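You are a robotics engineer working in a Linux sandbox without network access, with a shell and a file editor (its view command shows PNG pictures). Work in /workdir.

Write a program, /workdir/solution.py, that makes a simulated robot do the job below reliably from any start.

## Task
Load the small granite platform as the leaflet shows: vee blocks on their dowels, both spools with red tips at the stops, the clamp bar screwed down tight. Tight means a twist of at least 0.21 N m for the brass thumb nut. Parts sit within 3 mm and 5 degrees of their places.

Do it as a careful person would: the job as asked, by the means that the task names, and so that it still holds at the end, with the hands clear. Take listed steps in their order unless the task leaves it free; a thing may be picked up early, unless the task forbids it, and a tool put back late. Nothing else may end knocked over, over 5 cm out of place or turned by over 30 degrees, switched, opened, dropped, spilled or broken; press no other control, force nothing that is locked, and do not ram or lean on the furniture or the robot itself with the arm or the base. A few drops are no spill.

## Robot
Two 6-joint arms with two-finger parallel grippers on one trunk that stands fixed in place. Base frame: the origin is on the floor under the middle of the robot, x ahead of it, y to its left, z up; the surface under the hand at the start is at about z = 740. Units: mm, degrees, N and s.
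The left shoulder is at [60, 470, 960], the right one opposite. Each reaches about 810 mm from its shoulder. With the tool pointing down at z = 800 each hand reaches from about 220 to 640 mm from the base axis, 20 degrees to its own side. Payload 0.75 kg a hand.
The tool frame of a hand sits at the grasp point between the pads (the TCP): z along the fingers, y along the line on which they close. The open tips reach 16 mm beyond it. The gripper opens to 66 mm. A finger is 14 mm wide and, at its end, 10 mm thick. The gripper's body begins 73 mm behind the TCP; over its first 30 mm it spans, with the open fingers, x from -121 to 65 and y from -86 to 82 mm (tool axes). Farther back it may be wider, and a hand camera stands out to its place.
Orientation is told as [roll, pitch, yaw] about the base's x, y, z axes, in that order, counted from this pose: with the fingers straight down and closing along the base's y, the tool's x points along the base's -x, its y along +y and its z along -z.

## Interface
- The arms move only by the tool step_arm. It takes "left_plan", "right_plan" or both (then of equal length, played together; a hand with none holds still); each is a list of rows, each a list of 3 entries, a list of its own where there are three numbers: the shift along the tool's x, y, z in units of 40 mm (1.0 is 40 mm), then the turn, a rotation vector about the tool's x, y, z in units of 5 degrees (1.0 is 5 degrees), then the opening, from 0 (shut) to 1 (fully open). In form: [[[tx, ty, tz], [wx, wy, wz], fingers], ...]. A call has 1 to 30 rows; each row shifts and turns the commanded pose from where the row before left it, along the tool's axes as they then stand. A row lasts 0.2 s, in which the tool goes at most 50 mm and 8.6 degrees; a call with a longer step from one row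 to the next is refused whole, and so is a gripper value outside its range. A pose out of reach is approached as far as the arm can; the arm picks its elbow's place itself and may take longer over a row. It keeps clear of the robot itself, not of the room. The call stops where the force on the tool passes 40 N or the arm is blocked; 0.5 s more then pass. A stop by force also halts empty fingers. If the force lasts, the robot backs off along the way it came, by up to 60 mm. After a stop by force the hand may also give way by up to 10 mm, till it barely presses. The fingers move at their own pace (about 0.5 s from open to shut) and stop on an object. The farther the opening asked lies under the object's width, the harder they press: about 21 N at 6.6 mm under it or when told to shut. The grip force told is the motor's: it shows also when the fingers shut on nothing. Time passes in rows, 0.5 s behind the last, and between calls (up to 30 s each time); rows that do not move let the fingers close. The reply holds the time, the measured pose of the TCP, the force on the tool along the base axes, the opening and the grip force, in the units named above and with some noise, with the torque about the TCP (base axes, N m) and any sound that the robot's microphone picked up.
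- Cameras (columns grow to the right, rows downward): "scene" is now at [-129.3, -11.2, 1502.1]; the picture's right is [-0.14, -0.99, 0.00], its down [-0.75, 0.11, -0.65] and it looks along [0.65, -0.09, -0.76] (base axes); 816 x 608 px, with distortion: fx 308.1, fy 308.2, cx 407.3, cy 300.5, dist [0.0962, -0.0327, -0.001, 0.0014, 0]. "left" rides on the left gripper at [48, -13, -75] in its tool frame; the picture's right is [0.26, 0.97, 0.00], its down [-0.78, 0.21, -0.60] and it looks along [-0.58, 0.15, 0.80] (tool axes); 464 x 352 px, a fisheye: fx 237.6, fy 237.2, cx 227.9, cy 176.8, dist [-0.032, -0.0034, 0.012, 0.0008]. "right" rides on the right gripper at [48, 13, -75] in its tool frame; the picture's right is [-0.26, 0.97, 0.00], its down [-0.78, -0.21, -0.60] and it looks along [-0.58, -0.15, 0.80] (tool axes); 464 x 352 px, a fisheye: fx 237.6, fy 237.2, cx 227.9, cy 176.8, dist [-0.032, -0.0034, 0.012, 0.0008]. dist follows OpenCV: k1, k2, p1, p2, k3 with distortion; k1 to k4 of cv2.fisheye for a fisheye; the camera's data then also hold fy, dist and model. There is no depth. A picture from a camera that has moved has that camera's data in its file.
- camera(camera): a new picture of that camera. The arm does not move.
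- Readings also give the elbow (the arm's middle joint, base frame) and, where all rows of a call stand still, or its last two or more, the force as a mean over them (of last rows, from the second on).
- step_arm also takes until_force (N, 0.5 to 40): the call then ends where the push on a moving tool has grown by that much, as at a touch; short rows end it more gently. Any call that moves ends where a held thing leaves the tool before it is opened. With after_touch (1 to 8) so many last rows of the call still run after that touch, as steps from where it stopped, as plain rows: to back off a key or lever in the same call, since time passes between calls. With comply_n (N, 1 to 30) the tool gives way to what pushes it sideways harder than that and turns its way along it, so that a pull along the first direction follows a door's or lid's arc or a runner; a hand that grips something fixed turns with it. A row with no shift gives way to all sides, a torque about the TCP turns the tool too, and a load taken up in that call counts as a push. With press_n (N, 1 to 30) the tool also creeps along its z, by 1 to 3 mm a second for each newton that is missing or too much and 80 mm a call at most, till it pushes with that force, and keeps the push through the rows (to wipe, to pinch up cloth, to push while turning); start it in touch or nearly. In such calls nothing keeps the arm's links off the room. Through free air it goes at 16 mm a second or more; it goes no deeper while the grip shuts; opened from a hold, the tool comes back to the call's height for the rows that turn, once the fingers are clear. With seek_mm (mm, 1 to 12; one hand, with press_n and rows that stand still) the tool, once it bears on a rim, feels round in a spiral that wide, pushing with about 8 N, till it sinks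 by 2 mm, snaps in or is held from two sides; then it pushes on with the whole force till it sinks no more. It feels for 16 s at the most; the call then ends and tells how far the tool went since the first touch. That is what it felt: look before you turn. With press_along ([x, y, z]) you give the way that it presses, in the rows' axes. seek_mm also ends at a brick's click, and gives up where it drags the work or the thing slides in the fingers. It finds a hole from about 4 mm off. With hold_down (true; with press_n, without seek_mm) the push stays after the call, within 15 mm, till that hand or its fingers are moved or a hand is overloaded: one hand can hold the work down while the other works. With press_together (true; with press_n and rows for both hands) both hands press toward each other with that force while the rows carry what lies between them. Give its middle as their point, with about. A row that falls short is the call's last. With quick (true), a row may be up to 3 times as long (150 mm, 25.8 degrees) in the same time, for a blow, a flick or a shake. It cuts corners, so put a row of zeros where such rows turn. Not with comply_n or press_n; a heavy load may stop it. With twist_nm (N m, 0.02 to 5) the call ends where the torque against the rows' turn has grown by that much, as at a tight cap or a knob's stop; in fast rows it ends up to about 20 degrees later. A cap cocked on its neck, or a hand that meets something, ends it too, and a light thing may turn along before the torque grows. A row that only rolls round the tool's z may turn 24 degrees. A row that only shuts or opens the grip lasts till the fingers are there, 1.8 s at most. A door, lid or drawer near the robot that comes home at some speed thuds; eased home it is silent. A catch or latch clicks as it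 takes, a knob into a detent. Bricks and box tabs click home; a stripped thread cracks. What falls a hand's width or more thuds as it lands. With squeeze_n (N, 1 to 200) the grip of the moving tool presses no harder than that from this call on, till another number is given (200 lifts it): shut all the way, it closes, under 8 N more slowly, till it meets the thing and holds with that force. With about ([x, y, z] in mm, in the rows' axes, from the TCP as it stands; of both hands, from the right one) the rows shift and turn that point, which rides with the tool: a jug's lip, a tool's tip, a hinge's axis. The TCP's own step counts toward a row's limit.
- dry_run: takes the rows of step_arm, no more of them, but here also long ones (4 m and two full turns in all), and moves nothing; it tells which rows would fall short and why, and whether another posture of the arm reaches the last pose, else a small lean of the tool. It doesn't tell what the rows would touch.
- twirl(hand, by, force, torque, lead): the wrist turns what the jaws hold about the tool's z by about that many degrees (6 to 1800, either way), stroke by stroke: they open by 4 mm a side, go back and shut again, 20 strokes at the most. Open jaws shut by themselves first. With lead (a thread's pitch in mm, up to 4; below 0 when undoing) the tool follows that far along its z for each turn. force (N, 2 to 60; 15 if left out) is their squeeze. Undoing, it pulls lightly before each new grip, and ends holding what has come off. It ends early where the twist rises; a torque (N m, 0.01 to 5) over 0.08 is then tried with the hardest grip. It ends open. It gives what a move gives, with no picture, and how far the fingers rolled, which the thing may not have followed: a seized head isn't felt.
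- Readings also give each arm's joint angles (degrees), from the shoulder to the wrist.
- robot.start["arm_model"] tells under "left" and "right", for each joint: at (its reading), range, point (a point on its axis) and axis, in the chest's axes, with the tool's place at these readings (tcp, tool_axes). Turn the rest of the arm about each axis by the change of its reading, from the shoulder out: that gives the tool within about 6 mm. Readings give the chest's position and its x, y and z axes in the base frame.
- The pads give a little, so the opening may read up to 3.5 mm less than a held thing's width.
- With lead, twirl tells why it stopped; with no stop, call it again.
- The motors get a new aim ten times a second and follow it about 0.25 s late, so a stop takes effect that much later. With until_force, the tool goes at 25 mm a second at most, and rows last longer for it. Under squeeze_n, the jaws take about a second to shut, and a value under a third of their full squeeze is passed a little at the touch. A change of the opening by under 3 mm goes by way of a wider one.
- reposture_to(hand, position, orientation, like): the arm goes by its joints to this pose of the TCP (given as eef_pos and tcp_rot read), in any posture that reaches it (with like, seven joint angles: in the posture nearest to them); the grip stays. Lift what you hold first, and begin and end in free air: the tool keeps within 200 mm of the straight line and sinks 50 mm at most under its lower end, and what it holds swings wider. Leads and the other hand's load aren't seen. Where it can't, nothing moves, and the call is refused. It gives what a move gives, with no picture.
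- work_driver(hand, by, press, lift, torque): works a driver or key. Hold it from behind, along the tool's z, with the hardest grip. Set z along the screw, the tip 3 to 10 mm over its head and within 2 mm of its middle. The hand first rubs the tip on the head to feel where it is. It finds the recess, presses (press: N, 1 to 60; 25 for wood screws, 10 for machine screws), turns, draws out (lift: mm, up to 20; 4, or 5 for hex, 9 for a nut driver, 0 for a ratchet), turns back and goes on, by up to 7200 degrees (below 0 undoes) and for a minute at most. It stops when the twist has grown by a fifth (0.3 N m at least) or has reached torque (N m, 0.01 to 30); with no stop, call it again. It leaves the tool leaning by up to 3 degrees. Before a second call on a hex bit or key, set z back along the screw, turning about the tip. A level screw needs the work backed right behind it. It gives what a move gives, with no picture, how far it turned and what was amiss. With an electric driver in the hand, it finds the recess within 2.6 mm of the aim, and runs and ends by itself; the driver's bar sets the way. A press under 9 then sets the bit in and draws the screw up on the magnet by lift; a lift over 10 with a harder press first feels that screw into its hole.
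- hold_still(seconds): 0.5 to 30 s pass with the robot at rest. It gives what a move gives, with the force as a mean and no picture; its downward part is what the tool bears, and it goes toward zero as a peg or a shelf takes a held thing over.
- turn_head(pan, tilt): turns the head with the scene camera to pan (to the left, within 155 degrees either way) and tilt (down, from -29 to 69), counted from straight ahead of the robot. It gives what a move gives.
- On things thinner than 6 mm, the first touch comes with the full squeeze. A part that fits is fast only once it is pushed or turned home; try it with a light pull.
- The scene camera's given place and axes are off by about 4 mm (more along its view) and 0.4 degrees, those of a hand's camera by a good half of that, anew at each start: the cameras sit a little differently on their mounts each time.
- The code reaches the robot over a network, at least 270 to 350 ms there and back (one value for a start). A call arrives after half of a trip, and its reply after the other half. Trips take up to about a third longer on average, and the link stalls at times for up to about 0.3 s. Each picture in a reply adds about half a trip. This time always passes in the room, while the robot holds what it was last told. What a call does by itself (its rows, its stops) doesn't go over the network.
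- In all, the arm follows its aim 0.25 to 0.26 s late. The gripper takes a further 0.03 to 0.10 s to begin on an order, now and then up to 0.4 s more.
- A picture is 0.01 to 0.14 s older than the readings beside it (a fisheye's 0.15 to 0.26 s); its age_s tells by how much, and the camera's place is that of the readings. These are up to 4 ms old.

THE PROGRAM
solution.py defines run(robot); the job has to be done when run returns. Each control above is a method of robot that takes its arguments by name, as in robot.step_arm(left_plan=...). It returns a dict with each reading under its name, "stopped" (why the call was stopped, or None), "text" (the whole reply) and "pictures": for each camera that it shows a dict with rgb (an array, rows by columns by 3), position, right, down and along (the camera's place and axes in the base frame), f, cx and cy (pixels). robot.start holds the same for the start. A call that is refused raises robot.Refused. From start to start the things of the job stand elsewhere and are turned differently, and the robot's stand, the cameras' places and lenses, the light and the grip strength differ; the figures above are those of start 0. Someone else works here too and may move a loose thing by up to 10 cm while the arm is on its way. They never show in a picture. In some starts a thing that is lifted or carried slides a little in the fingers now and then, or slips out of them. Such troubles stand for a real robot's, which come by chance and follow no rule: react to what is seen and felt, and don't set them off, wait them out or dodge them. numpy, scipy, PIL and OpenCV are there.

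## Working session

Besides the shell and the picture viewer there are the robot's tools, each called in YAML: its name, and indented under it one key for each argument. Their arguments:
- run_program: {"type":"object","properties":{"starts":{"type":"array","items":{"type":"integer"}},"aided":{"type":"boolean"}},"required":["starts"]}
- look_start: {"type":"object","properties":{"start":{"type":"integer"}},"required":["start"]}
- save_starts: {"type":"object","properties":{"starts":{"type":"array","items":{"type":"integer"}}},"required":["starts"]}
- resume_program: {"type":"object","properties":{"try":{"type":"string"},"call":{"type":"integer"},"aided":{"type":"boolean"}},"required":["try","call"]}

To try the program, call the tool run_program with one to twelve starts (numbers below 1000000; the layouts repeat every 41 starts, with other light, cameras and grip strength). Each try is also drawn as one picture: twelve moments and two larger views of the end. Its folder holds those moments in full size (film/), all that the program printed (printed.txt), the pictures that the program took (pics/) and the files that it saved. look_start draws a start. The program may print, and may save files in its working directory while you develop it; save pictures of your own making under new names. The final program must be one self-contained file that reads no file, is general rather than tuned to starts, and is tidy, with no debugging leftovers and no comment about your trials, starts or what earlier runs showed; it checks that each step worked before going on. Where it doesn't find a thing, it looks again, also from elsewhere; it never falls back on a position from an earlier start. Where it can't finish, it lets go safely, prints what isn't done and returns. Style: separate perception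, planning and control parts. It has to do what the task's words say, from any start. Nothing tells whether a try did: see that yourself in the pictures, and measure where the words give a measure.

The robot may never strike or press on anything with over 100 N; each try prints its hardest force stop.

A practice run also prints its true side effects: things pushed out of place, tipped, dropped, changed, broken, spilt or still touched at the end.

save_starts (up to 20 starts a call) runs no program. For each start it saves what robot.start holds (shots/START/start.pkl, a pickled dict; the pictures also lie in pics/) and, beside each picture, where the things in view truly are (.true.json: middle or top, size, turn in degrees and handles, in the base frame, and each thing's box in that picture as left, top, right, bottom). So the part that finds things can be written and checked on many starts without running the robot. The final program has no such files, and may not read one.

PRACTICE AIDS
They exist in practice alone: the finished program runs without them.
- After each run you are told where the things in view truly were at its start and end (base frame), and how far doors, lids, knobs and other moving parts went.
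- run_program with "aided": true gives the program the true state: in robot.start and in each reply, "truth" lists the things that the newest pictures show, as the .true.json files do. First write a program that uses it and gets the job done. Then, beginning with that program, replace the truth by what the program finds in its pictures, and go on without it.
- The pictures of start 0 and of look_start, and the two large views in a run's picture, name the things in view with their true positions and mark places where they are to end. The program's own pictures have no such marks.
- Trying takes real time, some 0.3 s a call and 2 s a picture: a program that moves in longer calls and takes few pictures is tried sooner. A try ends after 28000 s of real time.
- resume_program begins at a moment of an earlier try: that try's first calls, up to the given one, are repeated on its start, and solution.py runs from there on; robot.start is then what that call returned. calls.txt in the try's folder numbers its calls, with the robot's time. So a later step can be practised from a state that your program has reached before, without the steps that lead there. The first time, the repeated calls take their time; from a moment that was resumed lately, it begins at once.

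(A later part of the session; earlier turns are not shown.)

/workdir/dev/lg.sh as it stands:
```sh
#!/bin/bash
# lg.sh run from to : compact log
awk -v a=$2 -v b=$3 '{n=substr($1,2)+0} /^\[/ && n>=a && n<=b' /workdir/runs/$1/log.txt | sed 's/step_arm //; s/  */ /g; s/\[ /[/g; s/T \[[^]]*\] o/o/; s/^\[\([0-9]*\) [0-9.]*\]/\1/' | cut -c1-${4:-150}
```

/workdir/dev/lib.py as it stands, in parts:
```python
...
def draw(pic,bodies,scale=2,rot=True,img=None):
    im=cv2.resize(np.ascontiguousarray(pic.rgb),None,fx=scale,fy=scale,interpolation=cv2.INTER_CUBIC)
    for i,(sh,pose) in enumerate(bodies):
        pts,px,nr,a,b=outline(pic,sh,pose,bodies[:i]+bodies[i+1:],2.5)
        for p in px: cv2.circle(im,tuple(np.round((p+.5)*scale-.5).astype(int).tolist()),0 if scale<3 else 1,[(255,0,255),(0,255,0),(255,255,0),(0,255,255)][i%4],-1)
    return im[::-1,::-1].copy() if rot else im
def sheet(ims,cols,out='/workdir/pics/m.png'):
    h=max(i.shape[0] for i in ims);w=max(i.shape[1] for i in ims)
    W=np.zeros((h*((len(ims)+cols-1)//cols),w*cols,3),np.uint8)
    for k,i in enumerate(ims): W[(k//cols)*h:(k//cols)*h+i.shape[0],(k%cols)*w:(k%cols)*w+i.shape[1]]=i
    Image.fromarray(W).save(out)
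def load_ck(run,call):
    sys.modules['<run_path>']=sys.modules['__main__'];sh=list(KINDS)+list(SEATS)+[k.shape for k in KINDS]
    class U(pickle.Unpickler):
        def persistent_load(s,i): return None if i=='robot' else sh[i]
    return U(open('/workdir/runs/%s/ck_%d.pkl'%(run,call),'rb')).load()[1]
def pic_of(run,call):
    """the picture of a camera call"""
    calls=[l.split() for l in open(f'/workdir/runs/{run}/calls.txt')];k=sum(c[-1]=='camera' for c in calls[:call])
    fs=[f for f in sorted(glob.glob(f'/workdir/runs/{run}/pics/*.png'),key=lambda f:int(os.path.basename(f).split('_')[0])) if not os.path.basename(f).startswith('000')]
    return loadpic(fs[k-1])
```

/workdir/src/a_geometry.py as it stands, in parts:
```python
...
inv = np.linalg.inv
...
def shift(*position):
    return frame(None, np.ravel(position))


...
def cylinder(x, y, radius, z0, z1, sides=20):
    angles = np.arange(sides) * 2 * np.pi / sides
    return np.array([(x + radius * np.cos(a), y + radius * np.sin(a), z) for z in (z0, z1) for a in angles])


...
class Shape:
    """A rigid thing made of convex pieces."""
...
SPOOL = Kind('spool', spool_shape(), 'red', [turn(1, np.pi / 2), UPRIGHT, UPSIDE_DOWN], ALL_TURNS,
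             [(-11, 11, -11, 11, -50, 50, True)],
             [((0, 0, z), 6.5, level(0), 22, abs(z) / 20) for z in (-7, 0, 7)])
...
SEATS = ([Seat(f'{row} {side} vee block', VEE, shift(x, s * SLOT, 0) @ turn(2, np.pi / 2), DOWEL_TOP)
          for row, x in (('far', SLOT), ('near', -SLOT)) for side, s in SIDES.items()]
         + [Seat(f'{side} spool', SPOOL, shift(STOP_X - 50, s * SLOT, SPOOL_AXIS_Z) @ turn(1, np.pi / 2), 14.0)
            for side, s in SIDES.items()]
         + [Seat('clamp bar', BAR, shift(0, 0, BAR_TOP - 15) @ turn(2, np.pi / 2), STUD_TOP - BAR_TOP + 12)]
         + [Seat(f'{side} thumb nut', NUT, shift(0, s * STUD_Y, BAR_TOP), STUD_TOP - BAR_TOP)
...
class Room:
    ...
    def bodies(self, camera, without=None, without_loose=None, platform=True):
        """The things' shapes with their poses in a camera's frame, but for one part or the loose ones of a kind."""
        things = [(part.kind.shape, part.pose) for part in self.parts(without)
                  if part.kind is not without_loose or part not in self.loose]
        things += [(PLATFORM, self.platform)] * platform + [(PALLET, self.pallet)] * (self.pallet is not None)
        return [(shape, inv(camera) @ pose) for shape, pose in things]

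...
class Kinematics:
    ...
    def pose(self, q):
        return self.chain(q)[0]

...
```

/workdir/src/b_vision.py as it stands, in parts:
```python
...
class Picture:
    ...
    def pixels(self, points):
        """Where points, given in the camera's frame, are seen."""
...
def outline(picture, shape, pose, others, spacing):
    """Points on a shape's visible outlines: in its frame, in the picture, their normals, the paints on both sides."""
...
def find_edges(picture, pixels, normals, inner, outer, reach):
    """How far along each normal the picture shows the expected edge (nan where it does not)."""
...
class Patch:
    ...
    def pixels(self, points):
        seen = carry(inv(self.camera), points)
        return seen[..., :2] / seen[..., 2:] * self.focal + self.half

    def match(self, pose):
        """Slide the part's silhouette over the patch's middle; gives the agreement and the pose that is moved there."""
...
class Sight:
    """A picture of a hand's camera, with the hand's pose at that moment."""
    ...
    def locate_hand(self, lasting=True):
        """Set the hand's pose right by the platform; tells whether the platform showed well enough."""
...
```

```bash
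cd /workdir; dev/lg.sh 021_start18 149 250 190 | grep -v stock
```

```text
149 seat near right vee block 1.0 160 160 [1.4 -0.1 -0.6] [-0. 0.5 0.1] [0.2 0. 0.2] True
149 filled near right vee block
149 CHECKPOINT step
150 . left 9 [326.3 130.7 908.9] F [6.4 -7.1 -1.2] o 66.2 0.0 
151 found spool 0.83 70 [335.1 135.2 803. ] [0. 0. 1. 801.7]
151 found spool 0.66 77 [334.2 65.2 803. ] [-0. 0. 1. 801.7]
151 leg spool left 1 45 None 3.6
152 . left 29 [355.1 162.7 895.5] F [2.7 -0.1 2.8] o 66.2 0.0 
153 . left 3 [356.3 162.2 850.9] F [2.2 -0.9 3.2] o 66.2 0.1 
154 . left 1 [356.3 161.9 850.7] F [1.2 -1. 3.4] o 35.0 0.1 
155 pick spool 20 share 0.68 103 [1.8 1.2 0.8] [1.4 -1.8 0.1] [0.1 0.2 0.2]
156 . left 3 [352.6 153.2 830.4] F [2.4 -0.6 3.1] o 35.0 0.0 
157 pick spool 0 share 0.67 118 [0.1 0.4 -0.3] [0.4 -0.1 -0.8] [0.2 0.2 0.1]
158 . left 3 [348.5 145.7 812.4] F [-5. 3.5 2.9] o 35.0 0.0 
159 . left 3 [348.1 144.6 811. ] F [-2.8 2.8 4.2] o 21.3 32.7 
159 gripped 21.3 of 22 32.7
160 . left 6 [346.7 145.8 835.7] F [-0.4 0.2 -8.5] o 21.3 32.5 
161 held 21.3 moved [2.3 1.1 0.4] [-0.3 4.6 -2.2] F [-0.4 0.2 -8.5]
162 . left 4 [344.4 146.7 893.2] F [-0.9 -0.7 -7.8] o 21.3 32.2 
163 . left 23 [553.9 290.8 926.5] F [8.2 -5.3 -7. ] o 21.3 32.1 
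164 . left 6 [527.1 307.7 785.8] F [-0.6 -0.2 0.3] o 21.3 32.6 
165 held 21.3 moved [0.1 0. 0.7] [0.1 0.6 -0.1] F [-0.6 -0.2 0.3]
166 . left 2 [527.9 307.3 773.2] F [-5.4 3.3 2.5] o 21.3 31.8 
167 . left 2 [526.7 307.8 764.9] F [-5.2 3.3 2.7] o 21.3 32.6 
167 lower 2 2.0 [-5.2 3.3 2.7]
168 . left 2 [527.8 306.9 763.4] F [-5.8 4.3 4.8] o 21.3 32.2 
168 lower -1 0.5 [-5.8 4.3 4.8]
169 . left 2 [528.3 306.3 761.8] F [-5.7 4.9 4.6] o 21.3 32.3 
169 lower -4 -1.1 [-5.7 4.9 4.6]
170 . left 2 [528.7 306.3 761.3] F [-6.8 4.5 7. ] o 21.3 32.5 
170 lower -7 -1.6 [-6.8 4.5 7. ]
171 . left 1 [528.9 306.2 761.3] F [-1.7 1.1 2.8] o 21.3 32.3 
172 . left 1 [529.1 305.9 761.4] F [-1.7 0.5 1.9] o 35.2 0.1 
173 . left 6 [508.7 300.9 802.9] F [6.7 -3.6 -5.7] o 35.2 0.1 
174 . left 30 [520.9 287.4 855.7] F [-10.4 3.1 -0.3] o 65.8 0.1 
175 found spool 0.69 144 [528.4 294.4 751. ] [-1. -0. -0. 749.4]
175 found spool 0.22 22 [463.7 285.5 751. ] [-1. 0. 0. 750.9]
175 leg spool left 1 105 left spool 0.9
176 . left 9 [542.5 300. 804.9] F [-14.6 4. -0.3] o 65.8 0.0 
177 . left 1 [542.4 299.7 804.5] F [-1.5 0.8 2.4] o 35.2 0.0 
178 pick spool 20 share 0.69 136 [-0.1 0. -0.1] [-0.3 -0.6 -0.2] [0.1 0.1 0.3]
179 . left 4 [541.4 299.5 781.3] F [2.8 -0.3 1.9] o 35.2 0.1 
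180 . left 1 [539.6 299.3 779.3] F [1.2 -0.4 3.3] o 35.2 0.2 
181 pick spool 0 share 0.69 176 [-0. 0.2 0.5] [-0.3 0.2 0. ] [0.1 0. 0.2]
182 . left 3 [536.9 299.5 760.5] F [2.7 -0.5 2.3] o 35.2 0.0 
183 . left 3 [537.3 299.3 759. ] F [5.4 -0.8 7.7] o 21.2 32.4 
183 gripped 21.2 of 22 32.4
184 . left 3 [535.3 299.9 767.5] F [12.9 -3.3 -7.3] o 21.2 32.7 
185 held 21.2 moved [0.5 0.1 -2.3] [0.1 -0.3 0.2] F [12.9 -3.3 -7.3]
186 . left 7 [534.5 299.5 941.8] F [-0.7 0.4 -6.7] o 21.2 32.4 
187 . left 30 [487.4 51.3 940.3] F [-10. 9.3 -3.8] o 21.2 32.3 
188 . left 4 [487.5 52. 875.9] F [2. -2.2 0.9] o 21.2 32.4 
189 held 21.2 moved [0.1 0.1 0.4] [0.1 0.6 -0. ] F [2. -2.2 0.9]
190 . left 3 [487.2 51.4 854.1] F [1.8 -2.3 0.6] o 21.2 33.0 
191 held 21.2 moved [-0. -0. -0.] [-0. -0. 0.] F [1.8 -2.3 0.6]
191 line up [-0.5 -1.2 0.7] [-0.1 -0.4 -0.1]
192 . left 5 [488.1 52.5 846.8] F [1.6 -1.5 0.6] o 21.2 32.5 
193 held 21.2 SLID moved [-0.1 0.1 -0.3] [0.7 0.5 -0. ] F [1.6 -1.5 0.6]
193 seen [-3.7 -0.1 1.2] [0.4 -0.7 0.4] [1.6 -1.5 0.6]
194 . left 5 [491.3 52.2 845.7] F [-20.9 15.8 -1.3] o 21.2 32.7 
195 held 21.2 moved [-0.2 -0. -0.3] [0. 0.8 -0.2] F [-20.9 15.8 -1.3]
195 seen [-1.1 -0.2 0.3] [0.5 -1. 0.5] [-20.9 15.8 -1.3]
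196 . left 5 [491.5 52.2 845.2] F [-20.2 10.2 2.4] o 21.2 32.6 
197 held 21.2 moved [-0. -0. -0.] [0. 0.1 0.1] F [-20.2 10.2 2.4]
197 seen [-1.1 -0.2 -0.1] [0.4 -1. 0.1] [-20.2 10.2 2.4]
198 . left 5 [491.8 52.1 845.2] F [-23.6 6.8 3.2] o 21.2 32.4 
199 held 21.2 moved [-0.1 -0. -0.1] [-0. 0.1 0.3] F [-23.6 6.8 3.2]
199 seen [-1.1 -0.2 -0.1] [0.2 -1. 0.1] [-23.6 6.8 3.2]
200 . left 1 [491.4 52.5 845.3] F [-12.3 13.6 -0.1] o 21.2 32.4 
201 . left 1 [491.6 52.2 845.3] F [-0.9 0.2 2.1] o 29.4 0.0 
202 . left 6 [485.1 53. 890.9] F [-0.5 0.5 -4.3] o 29.4 0.1 
203 seat left spool 0.73 186 256 [-0.5 -0.1 -1.2] [1. 0.5 -0.3] [0.1 0.1 0.2] True
203 filled left spool
203 CHECKPOINT step
204 . left 2 [484.8 52.6 915.6] F [-0.9 1.7 -4.4] o 65.8 0.2 
205 . left 21 [457. 278.5 857.6] F [8.7 -4.8 -2. ] o 65.8 0.0 
206 SETBACK the spool is not where it was
207 . left 10 [290.4 427.6 1010.7] F [6.3 -2.5 0.7] o 65.8 0.1 
208 survey [('spool', [335.0, 64.0, 803.0], 1), ('spool', [583.0, 53.0, 751.0], 0), ('spool', [515.0, 45.0, 819.0], 0), ('clamp bar', [349.0, -221.0, 748.0], 1), ('thumb nut', [338.0, -364.0
208 CHECKPOINT step
209 . left 16 [461.3 31.1 926.1] F [-8.6 10. -1.6] o 65.8 0.1 
210 seat far left vee block 1.0 54 54 [0.8 -0.3 -1. ] [0.2 0.3 0.3] [0.5 0.1 0.6] True
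210 seat far right vee block 0.96 46 48 [1.3 -1. -1. ] [0.2 -0.9 1.3] [0.9 0.7 1. ] True
210 seat near left vee block 0.97 59 61 [0.4 -0.3 -0.8] [0.2 0.1 0.2] [0.2 0.1 0.5] True
210 seat near right vee block 1.0 56 56 [0.9 -1.3 -1.6] [0.2 -0.5 0.7] [0.4 0.7 1. ] True
210 seat left spool 0.77 132 171 [-0.9 0.3 3.3] [0.3 2.7 -0.2] [0.2 0.1 0.3] False
211 . left 13 [437.8 1.9 910.8] F [-0.8 0.8 1.5] o 65.8 0.0 
212 seat left spool 0.72 84 116 [-1.7 -1.2 2.1] [0.3 2.1 1.1] [0.7 0.4 0.7] True
212 CHECKPOINT step
213 . left 13 [485.2 64.4 915.2] F [10.1 -9.5 -0.7] o 65.8 0.0 
214 found spool 0.6 21 [509.5 39.5 819. ] [-1. 0. -0.1 822. ]
214 SETBACK no grip on the spool was found
215 . left 15 [292.4 429.2 1009.6] F [7.5 -1. 0.9] o 65.8 0.1 
216 survey [('spool', [335.0, 64.0, 803.0], 1), ('spool', [583.0, 53.0, 751.0], 0), ('spool', [513.0, 46.0, 819.0], 0), ('clamp bar', [349.0, -221.0, 748.0], 1), ('thumb nut', [338.0, -364.0
216 CHECKPOINT step
217 . left 16 [463.6 30.6 927.9] F [-10.3 9.8 -0.5] o 65.8 0.0 
218 seat far left vee block 0.98 47 48 [0.8 -0.3 -0.9] [0.1 0.5 0.1] [0.7 0.1 0.7] True
218 seat far right vee block 1.0 49 49 [1.2 -0.9 -1. ] [0.2 -0.5 1. ] [0.9 0.7 1. ] True
218 seat near left vee block 0.98 60 61 [0.4 -0.3 -0.8] [0.3 0.1 0.2] [0.2 0.1 0.5] True
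218 seat near right vee block 1.0 55 55 [0.8 -1.1 -1.4] [0.5 -0.4 0.8] [0.4 0.7 1.1] True
218 seat left spool 0.79 130 164 [-1.1 0.1 3.4] [0.4 4.6 -0.5] [0.2 0.1 0.4] False
219 . left 14 [437.4 2. 910.6] F [0.1 -0.5 2.5] o 65.8 0.1 
220 seat left spool 0.69 78 113 [-2.4 -1.6 2.7] [0.3 2.3 1.4] [0.8 0.4 0.7] False
221 . left 19 [291.9 429.3 1007.4] F [7.2 -2.6 2. ] o 65.8 0.1 
222 . right 17 [461.1 -14.3 921.1] F [-7.3 -8.9 -1.7] o 66.0 0.1 
223 seat left spool 0.77 99 128 [0.2 -1.2 1.1] [0.3 3.7 3.3] [0.3 0.5 0.6] False
224 . right 22 [431.6 24.9 913.5] F [-3. -5.8 0.6] o 66.0 0.1 
225 seat left spool 0.7 97 139 [-1.7 -0.8 2.3] [0.1 2.1 0.2] [0.7 0.1 0.6] True
225 CHECKPOINT step
225 SETBACK no grip on the spool was found
226 . right 20 [289.8 -428.1 1011.2] F [5.5 1.6 1.4] o 66.0 0.1 
227 survey [('spool', [335.0, 64.0, 803.0], 1), ('spool', [583.0, 53.0, 751.0], 0), ('spool', [513.0, 46.0, 819.0], 0), ('clamp bar', [349.0, -221.0, 748.0], 1), ('thumb nut', [338.0, -364.0
227 CHECKPOINT step
228 . left 16 [463.8 29.4 926.3] F [-9.5 10.5 -2. ] o 65.8 0.0 
229 seat far left vee block 1.0 55 55 [1.1 -0.3 -1.2] [0.2 0.9 -0. ] [0.6 0.1 0.7] True
229 seat far right vee block 1.0 48 48 [1.2 -0.9 -1. ] [0.4 -0.2 1.1] [0.8 0.6 0.9] True
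229 seat near left vee block 1.0 60 60 [0.5 -0.3 -0.9] [0.3 0. 0.3] [0.2 0.1 0.5] True
229 seat near right vee block 1.0 55 55 [0.9 -1. -1.4] [0.5 -0.8 0.9] [0.4 0.7 1.1] True
229 seat left spool 0.82 135 164 [-1.1 0.2 3.5] [0.5 4.7 -0.4] [0.2 0.1 0.4] False
230 . left 14 [437.1 1.1 911.6] F [2.2 -2.5 3.4] o 65.8 0.0 
231 seat left spool 0.75 85 113 [-2.1 -1.5 2.5] [0.1 2.2 1.3] [0.8 0.4 0.7] False
232 . left 19 [290.2 427.8 1010.1] F [6.9 -1.1 0.7] o 65.8 0.1 
233 . right 17 [462.6 -11.2 923.3] F [-2.3 -3.8 -0.3] o 66.0 0.1 
234 seat left spool 0.75 94 125 [0.2 -1.1 1.1] [0.3 3.6 3.5] [0.3 0.5 0.5] False
235 . right 22 [432.4 24. 913. ] F [-1.3 -3.6 0. ] o 66.0 0.1 
236 seat left spool 0.69 95 137 [-1.5 -0.7 2.2] [0.1 2. 0.1] [0.7 0.2 0.6] True
236 CHECKPOINT step
236 SETBACK no grip on the spool was found
237 . right 20 [290.8 -429. 1010.5] F [4.7 2.2 1.1] o 66.0 0.1 
238 survey [('spool', [335.0, 64.0, 803.0], 1), ('spool', [583.0, 53.0, 751.0], 0), ('spool', [512.0, 45.0, 819.0], 0), ('clamp bar', [349.0, -221.0, 748.0], 1), ('thumb nut', [338.0, -364.0
238 CHECKPOINT step
239 . left 16 [462.6 30.1 926.8] F [-9.9 10.4 -1.5] o 65.8 0.0 
240 seat far left vee block 1.0 50 50 [0.9 -0.3 -1. ] [0.2 0.8 0.2] [0.6 0.1 0.7] True
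240 seat far right vee block 0.96 46 48 [1.2 -0.9 -0.9] [0.3 -0.8 1.1] [0.9 0.7 1.1] True
240 seat near left vee block 1.0 61 61 [0.5 -0.3 -0.9] [0.4 0.2 0.2] [0.2 0.1 0.5] True
240 seat near right vee block 1.0 55 55 [0.9 -1.1 -1.6] [0.7 -0.5 0.9] [0.4 0.7 1.1] True
240 seat left spool 0.81 132 162 [-1.2 0.2 3.7] [0.4 4.8 -0.4] [0.2 0.1 0.4] False
241 . left 14 [437.7 2. 910. ] F [1.6 -2.4 2.3] o 65.8 0.0 
242 seat left spool 0.71 82 116 [-2. -1.3 2.5] [0.3 2.2 1.3] [0.8 0.4 0.7] False
243 . left 19 [292.9 428.6 1009.7] F [6.6 -1.8 1.9] o 65.8 0.0 
244 . right 16 [462.9 -14.5 925.3] F [-8. -9.3 -1.6] o 66.0 0.0 
245 seat left spool 0.83 110 132 [0.3 -1.2 1.1] [0.3 3.9 3.5] [0.3 0.5 0.5] False
246 . right 22 [432.8 25.8 913.6] F [1.4 2.7 1.6] o 66.0 0.0 
247 seat left spool 0.71 100 140 [-1.6 -0.8 2.3] [0.2 2.1 0.3] [0.7 0.1 0.6] True
247 CHECKPOINT step
247 SETBACK no grip on the spool was found
248 . right 20 [289.7 -428.7 1011.6] F [4.9 2.4 0.7] o 66.0 0.1 
```

View /workdir/runs/021_start18/film.png

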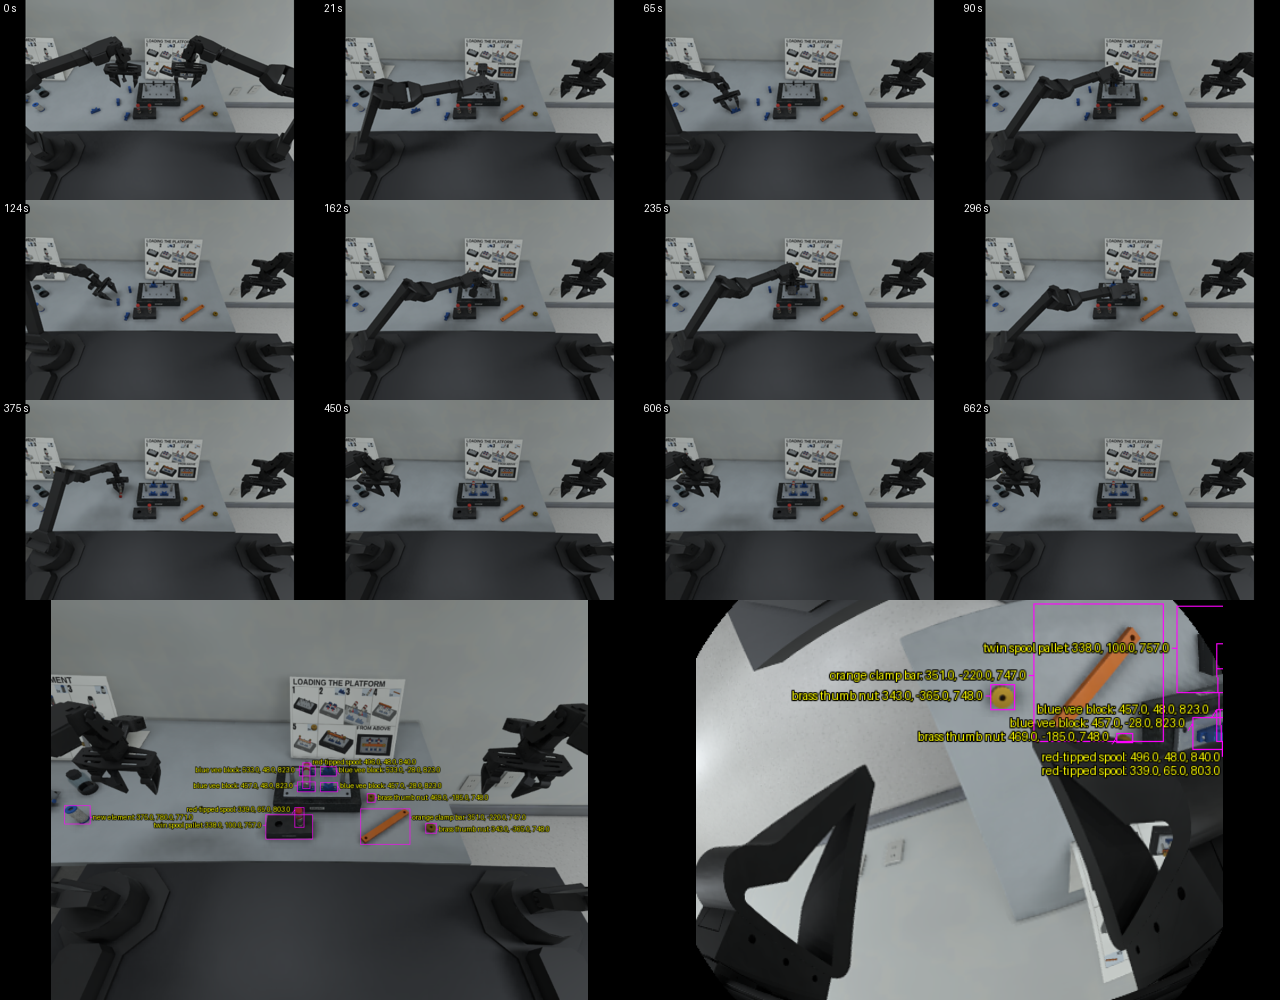

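```bash
cd /workdir; cat > dev/t20.py <<'E'
exec(open('dev/lib.py').read())
run='021_start18'
job=load_ck(run,208)
ims=[]
for call,side in ((203,0),(210,0),(212,0),(223,1)):
    h=job.hands[side];pic=pic_of(run,call);s=Sight(pic,h.calibration,29.4 if call==203 else 66,job.room);h.calibration.local=np.eye(4)
    print(s.locate_hand(False))
    seat=SEATS[4];pose=inv(s.camera)@job.room.platform@shift(-1,0,0)@seat.pose
    c=pic.pixels(pose[:3,3]).astype(int)
    for ov in (0,1):
        im=draw(pic,[(SPOOL.shape,pose)]*ov,scale=4,rot=False)
        r=80;im=np.pad(im,((400,400),(400,400),(0,0)))[400+(c[1]-r)*4:400+(c[1]+r)*4,400+(c[0]-r)*4:400+(c[0]+r)*4]
        ims.append(im[::-1,::-1])
sheet([ims[i] for i in (0,2,6,1,3,7)],3)
E
python3 dev/t20.py
```

```text
True
True
True
True
```

View /workdir/pics/m.png

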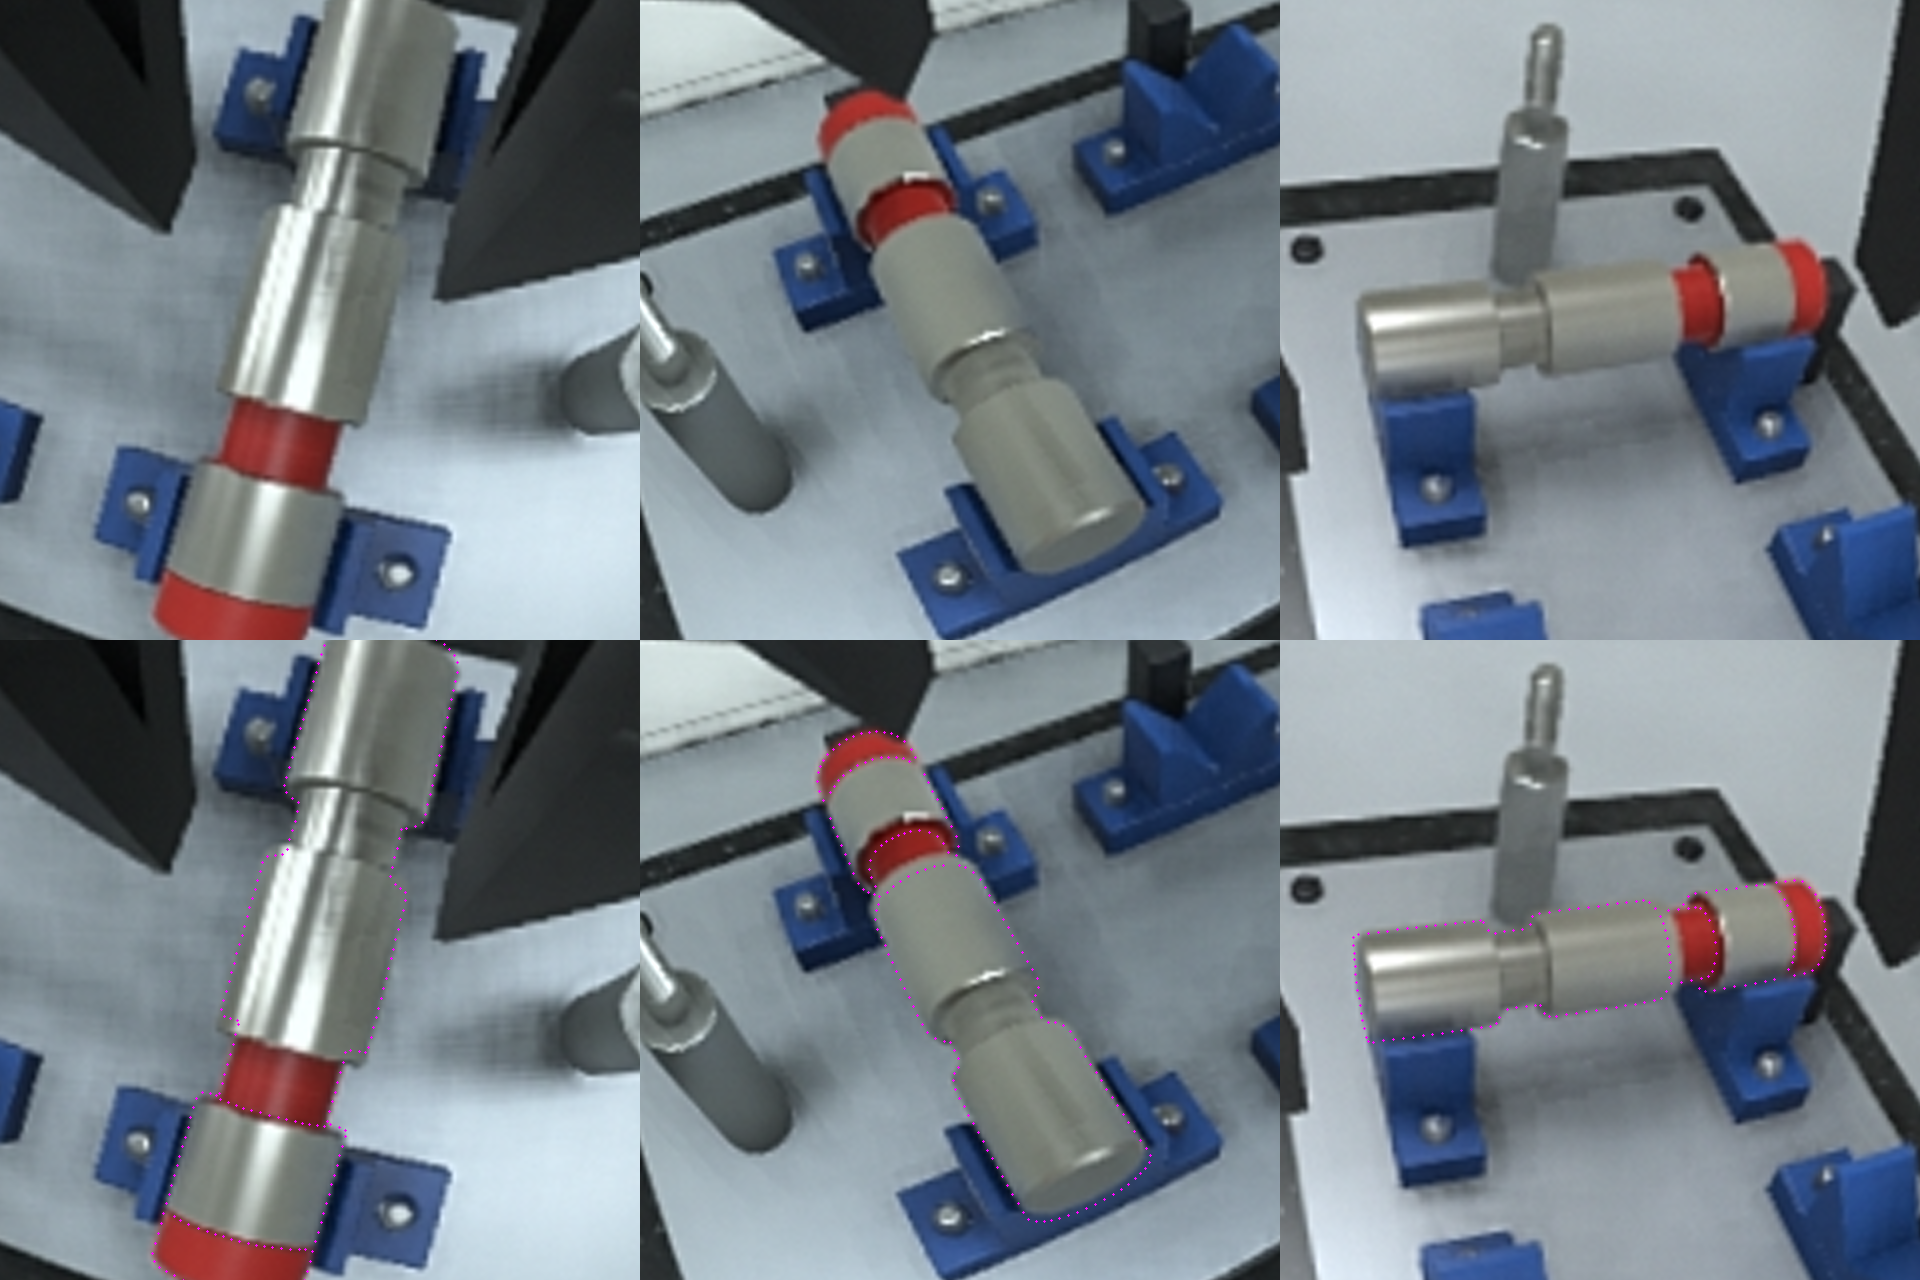

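```bash
cd /workdir; cat > dev/t21.py <<'E'
exec(open('dev/lib.py').read())
import re
views=[]
for run in ('021_start18','021_start0','021_start2','021_start8'):
    log=open(f'runs/{run}/log.txt').read().splitlines()
    cks=sorted(int(f.split('_')[-1][:-4]) for f in glob.glob(f'runs/{run}/ck_*.pkl'))
    seen=set()
    for l in log:
        m=re.match(r'\[(\d+) [\d.]+\]\s+seat (left|right) spool ([\d.]+)',l)
        if not m: continue
        call=int(m[1])
        if run=='021_start2' and call>300 or run=='021_start18' and call>226 or run=='021_start8' and call>329: continue
        ck=min([c for c in cks if c>=call] or [cks[-1]]);job=load_ck(run,ck)
        side=0 if os.path.exists(f'runs/{run}/c{call:04d}_left.jpg') else 1
        h=job.hands[side];h.calibration.local=np.eye(4);pic=pic_of(run,call)
        op=[float(x.split(' o ')[1].split()[0]) for x in log if ' o ' in x and h.side in x and int(x[1:].split()[0])<=call][-1]
        s=Sight(pic,h.calibration,op,job.room)
        if not s.locate_hand(False): continue
        seat=SEATS[4+(m[2]=='right')];part=job.room.seated.get(seat)
        views.append((run,call,pic,inv(s.camera)@job.room.platform@seat.pose,s.covers+job.room.bodies(s.camera,without=part)))
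print(len(views))
_er=edge_rule
def shape_of(p):
    z0,z1,z2,z3,z4,z5,z6,r,rn=p
    steps=[(z0,z1,r,'steel'),(z1,z2,rn,'steel'),(z2,z3,r,'steel'),(z3,z4,rn,'red'),(z4,z5,r,'steel'),(z5,z6,r,'red')]
    return Shape([(cylinder(0,0,r,a,b,28),paint) for a,b,r,paint in steps])
def cost(p,detail=False):
    sh=shape_of(p[:9]);tot=[];st={}
    for run,call,pic,pose,others in views:
        pts,px,nr,a,b=outline(pic,sh,pose@shift(-p[9],0,0),others,2.0)
        o=find_edges(pic,px,nr,a,b,3);o=np.where(np.isfinite(o),o,3);tot.append(np.mean(np.minimum(o**2,1.5**2)))
        for x,y,z in zip(a,b,o): st.setdefault((x,y),[]).append(z)
    if detail:
        for k,v in st.items(): v=np.array(v);print('  ',k,len(v),'in',np.mean(abs(v)<.9).round(2),'med',np.median(v[abs(v)<2]).round(2))
    return np.mean(tot)
p=np.array([-51,-25,-13,11,23,41,49,11,8,0.])
print(cost(p,True))
def edge_rule(i,o):
    if i=='steel' and o in('plate','none'): return 'orange',1,4
    return _er(i,o)
print(cost(p,True))
best=cost(p)
for step in (1,.5,.5,.25):
    for i in range(10):
        for d in (step,-step):
            q=p.copy();q[i]+=d;c=cost(q)
            if c<best: best,p=c,q;break
    print(p,best)
cost(p,True)
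E
time python3 dev/t21.py
```

```text
25
   (np.str_('steel'), np.str_('plate')) 1214 in 0.53 med 0.07
   (np.str_('steel'), np.str_('blue')) 1631 in 0.43 med 0.21
   (np.str_('steel'), np.str_('granite')) 39 in 0.56 med -0.5
   (np.str_('red'), np.str_('steel')) 447 in 0.15 med 1.21
   (np.str_('red'), np.str_('plate')) 132 in 0.8 med -0.42
   (np.str_('steel'), np.str_('red')) 691 in 0.54 med -0.05
   (np.str_('red'), np.str_('black')) 150 in 0.87 med -0.03
   (np.str_('red'), np.str_('blue')) 30 in 0.83 med -0.08
   (np.str_('red'), np.str_('none')) 198 in 0.98 med -0.02
   (np.str_('steel'), np.str_('none')) 30 in 0.77 med 0.11
   (np.str_('red'), np.str_('granite')) 31 in 0.87 med -0.39
1.1369922928190765
   (np.str_('steel'), np.str_('plate')) 1214 in 0.67 med -0.12
   (np.str_('steel'), np.str_('blue')) 1631 in 0.43 med 0.21
   (np.str_('steel'), np.str_('granite')) 39 in 0.56 med -0.5
   (np.str_('red'), np.str_('steel')) 447 in 0.15 med 1.21
   (np.str_('red'), np.str_('plate')) 132 in 0.8 med -0.42
   (np.str_('steel'), np.str_('red')) 691 in 0.54 med -0.05
   (np.str_('red'), np.str_('black')) 150 in 0.87 med -0.03
   (np.str_('red'), np.str_('blue')) 30 in 0.83 med -0.08
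   (np.str_('red'), np.str_('none')) 198 in 0.98 med -0.02
   (np.str_('steel'), np.str_('none')) 30 in 0.67 med 0.11
   (np.str_('red'), np.str_('granite')) 31 in 0.87 med -0.39
1.034198846199157
[-50. -25. -14.  12.  24.  41.  49.  11.   9.   0.] 0.7613086124384494
[-49.5 -25.  -14.   12.5  23.5  41.   49.   11.    9.5   0.5] 0.6520555054488335
[-50.  -25.  -14.   13.   23.   40.5  48.5  11.    9.5   0.5] 0.5625302094930492
[-49.75 -25.   -14.25  13.    23.25  40.25  48.5   11.     9.5    0.5 ] 0.5556893090551812
   (np.str_('steel'), np.str_('granite')) 24 in 1.0 med 0.04
   (np.str_('steel'), np.str_('plate')) 1134 in 0.7 med -0.35
   (np.str_('steel'), np.str_('blue')) 1520 in 0.65 med 0.29
   (np.str_('red'), np.str_('steel')) 463 in 0.86 med -0.09
   (np.str_('red'), np.str_('plate')) 120 in 0.44 med -0.38
   (np.str_('steel'), np.str_('red')) 764 in 0.94 med 0.12
   (np.str_('red'), np.str_('black')) 156 in 0.85 med 0.07
   (np.str_('red'), np.str_('blue')) 37 in 0.38 med 0.04
   (np.str_('red'), np.str_('none')) 202 in 0.99 med -0.18
   (np.str_('steel'), np.str_('none')) 29 in 0.62 med 0.15
   (np.str_('red'), np.str_('granite')) 30 in 0.93 med -0.31
real	0m36.451s
user	0m36.275s
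sys	0m0.280s
```

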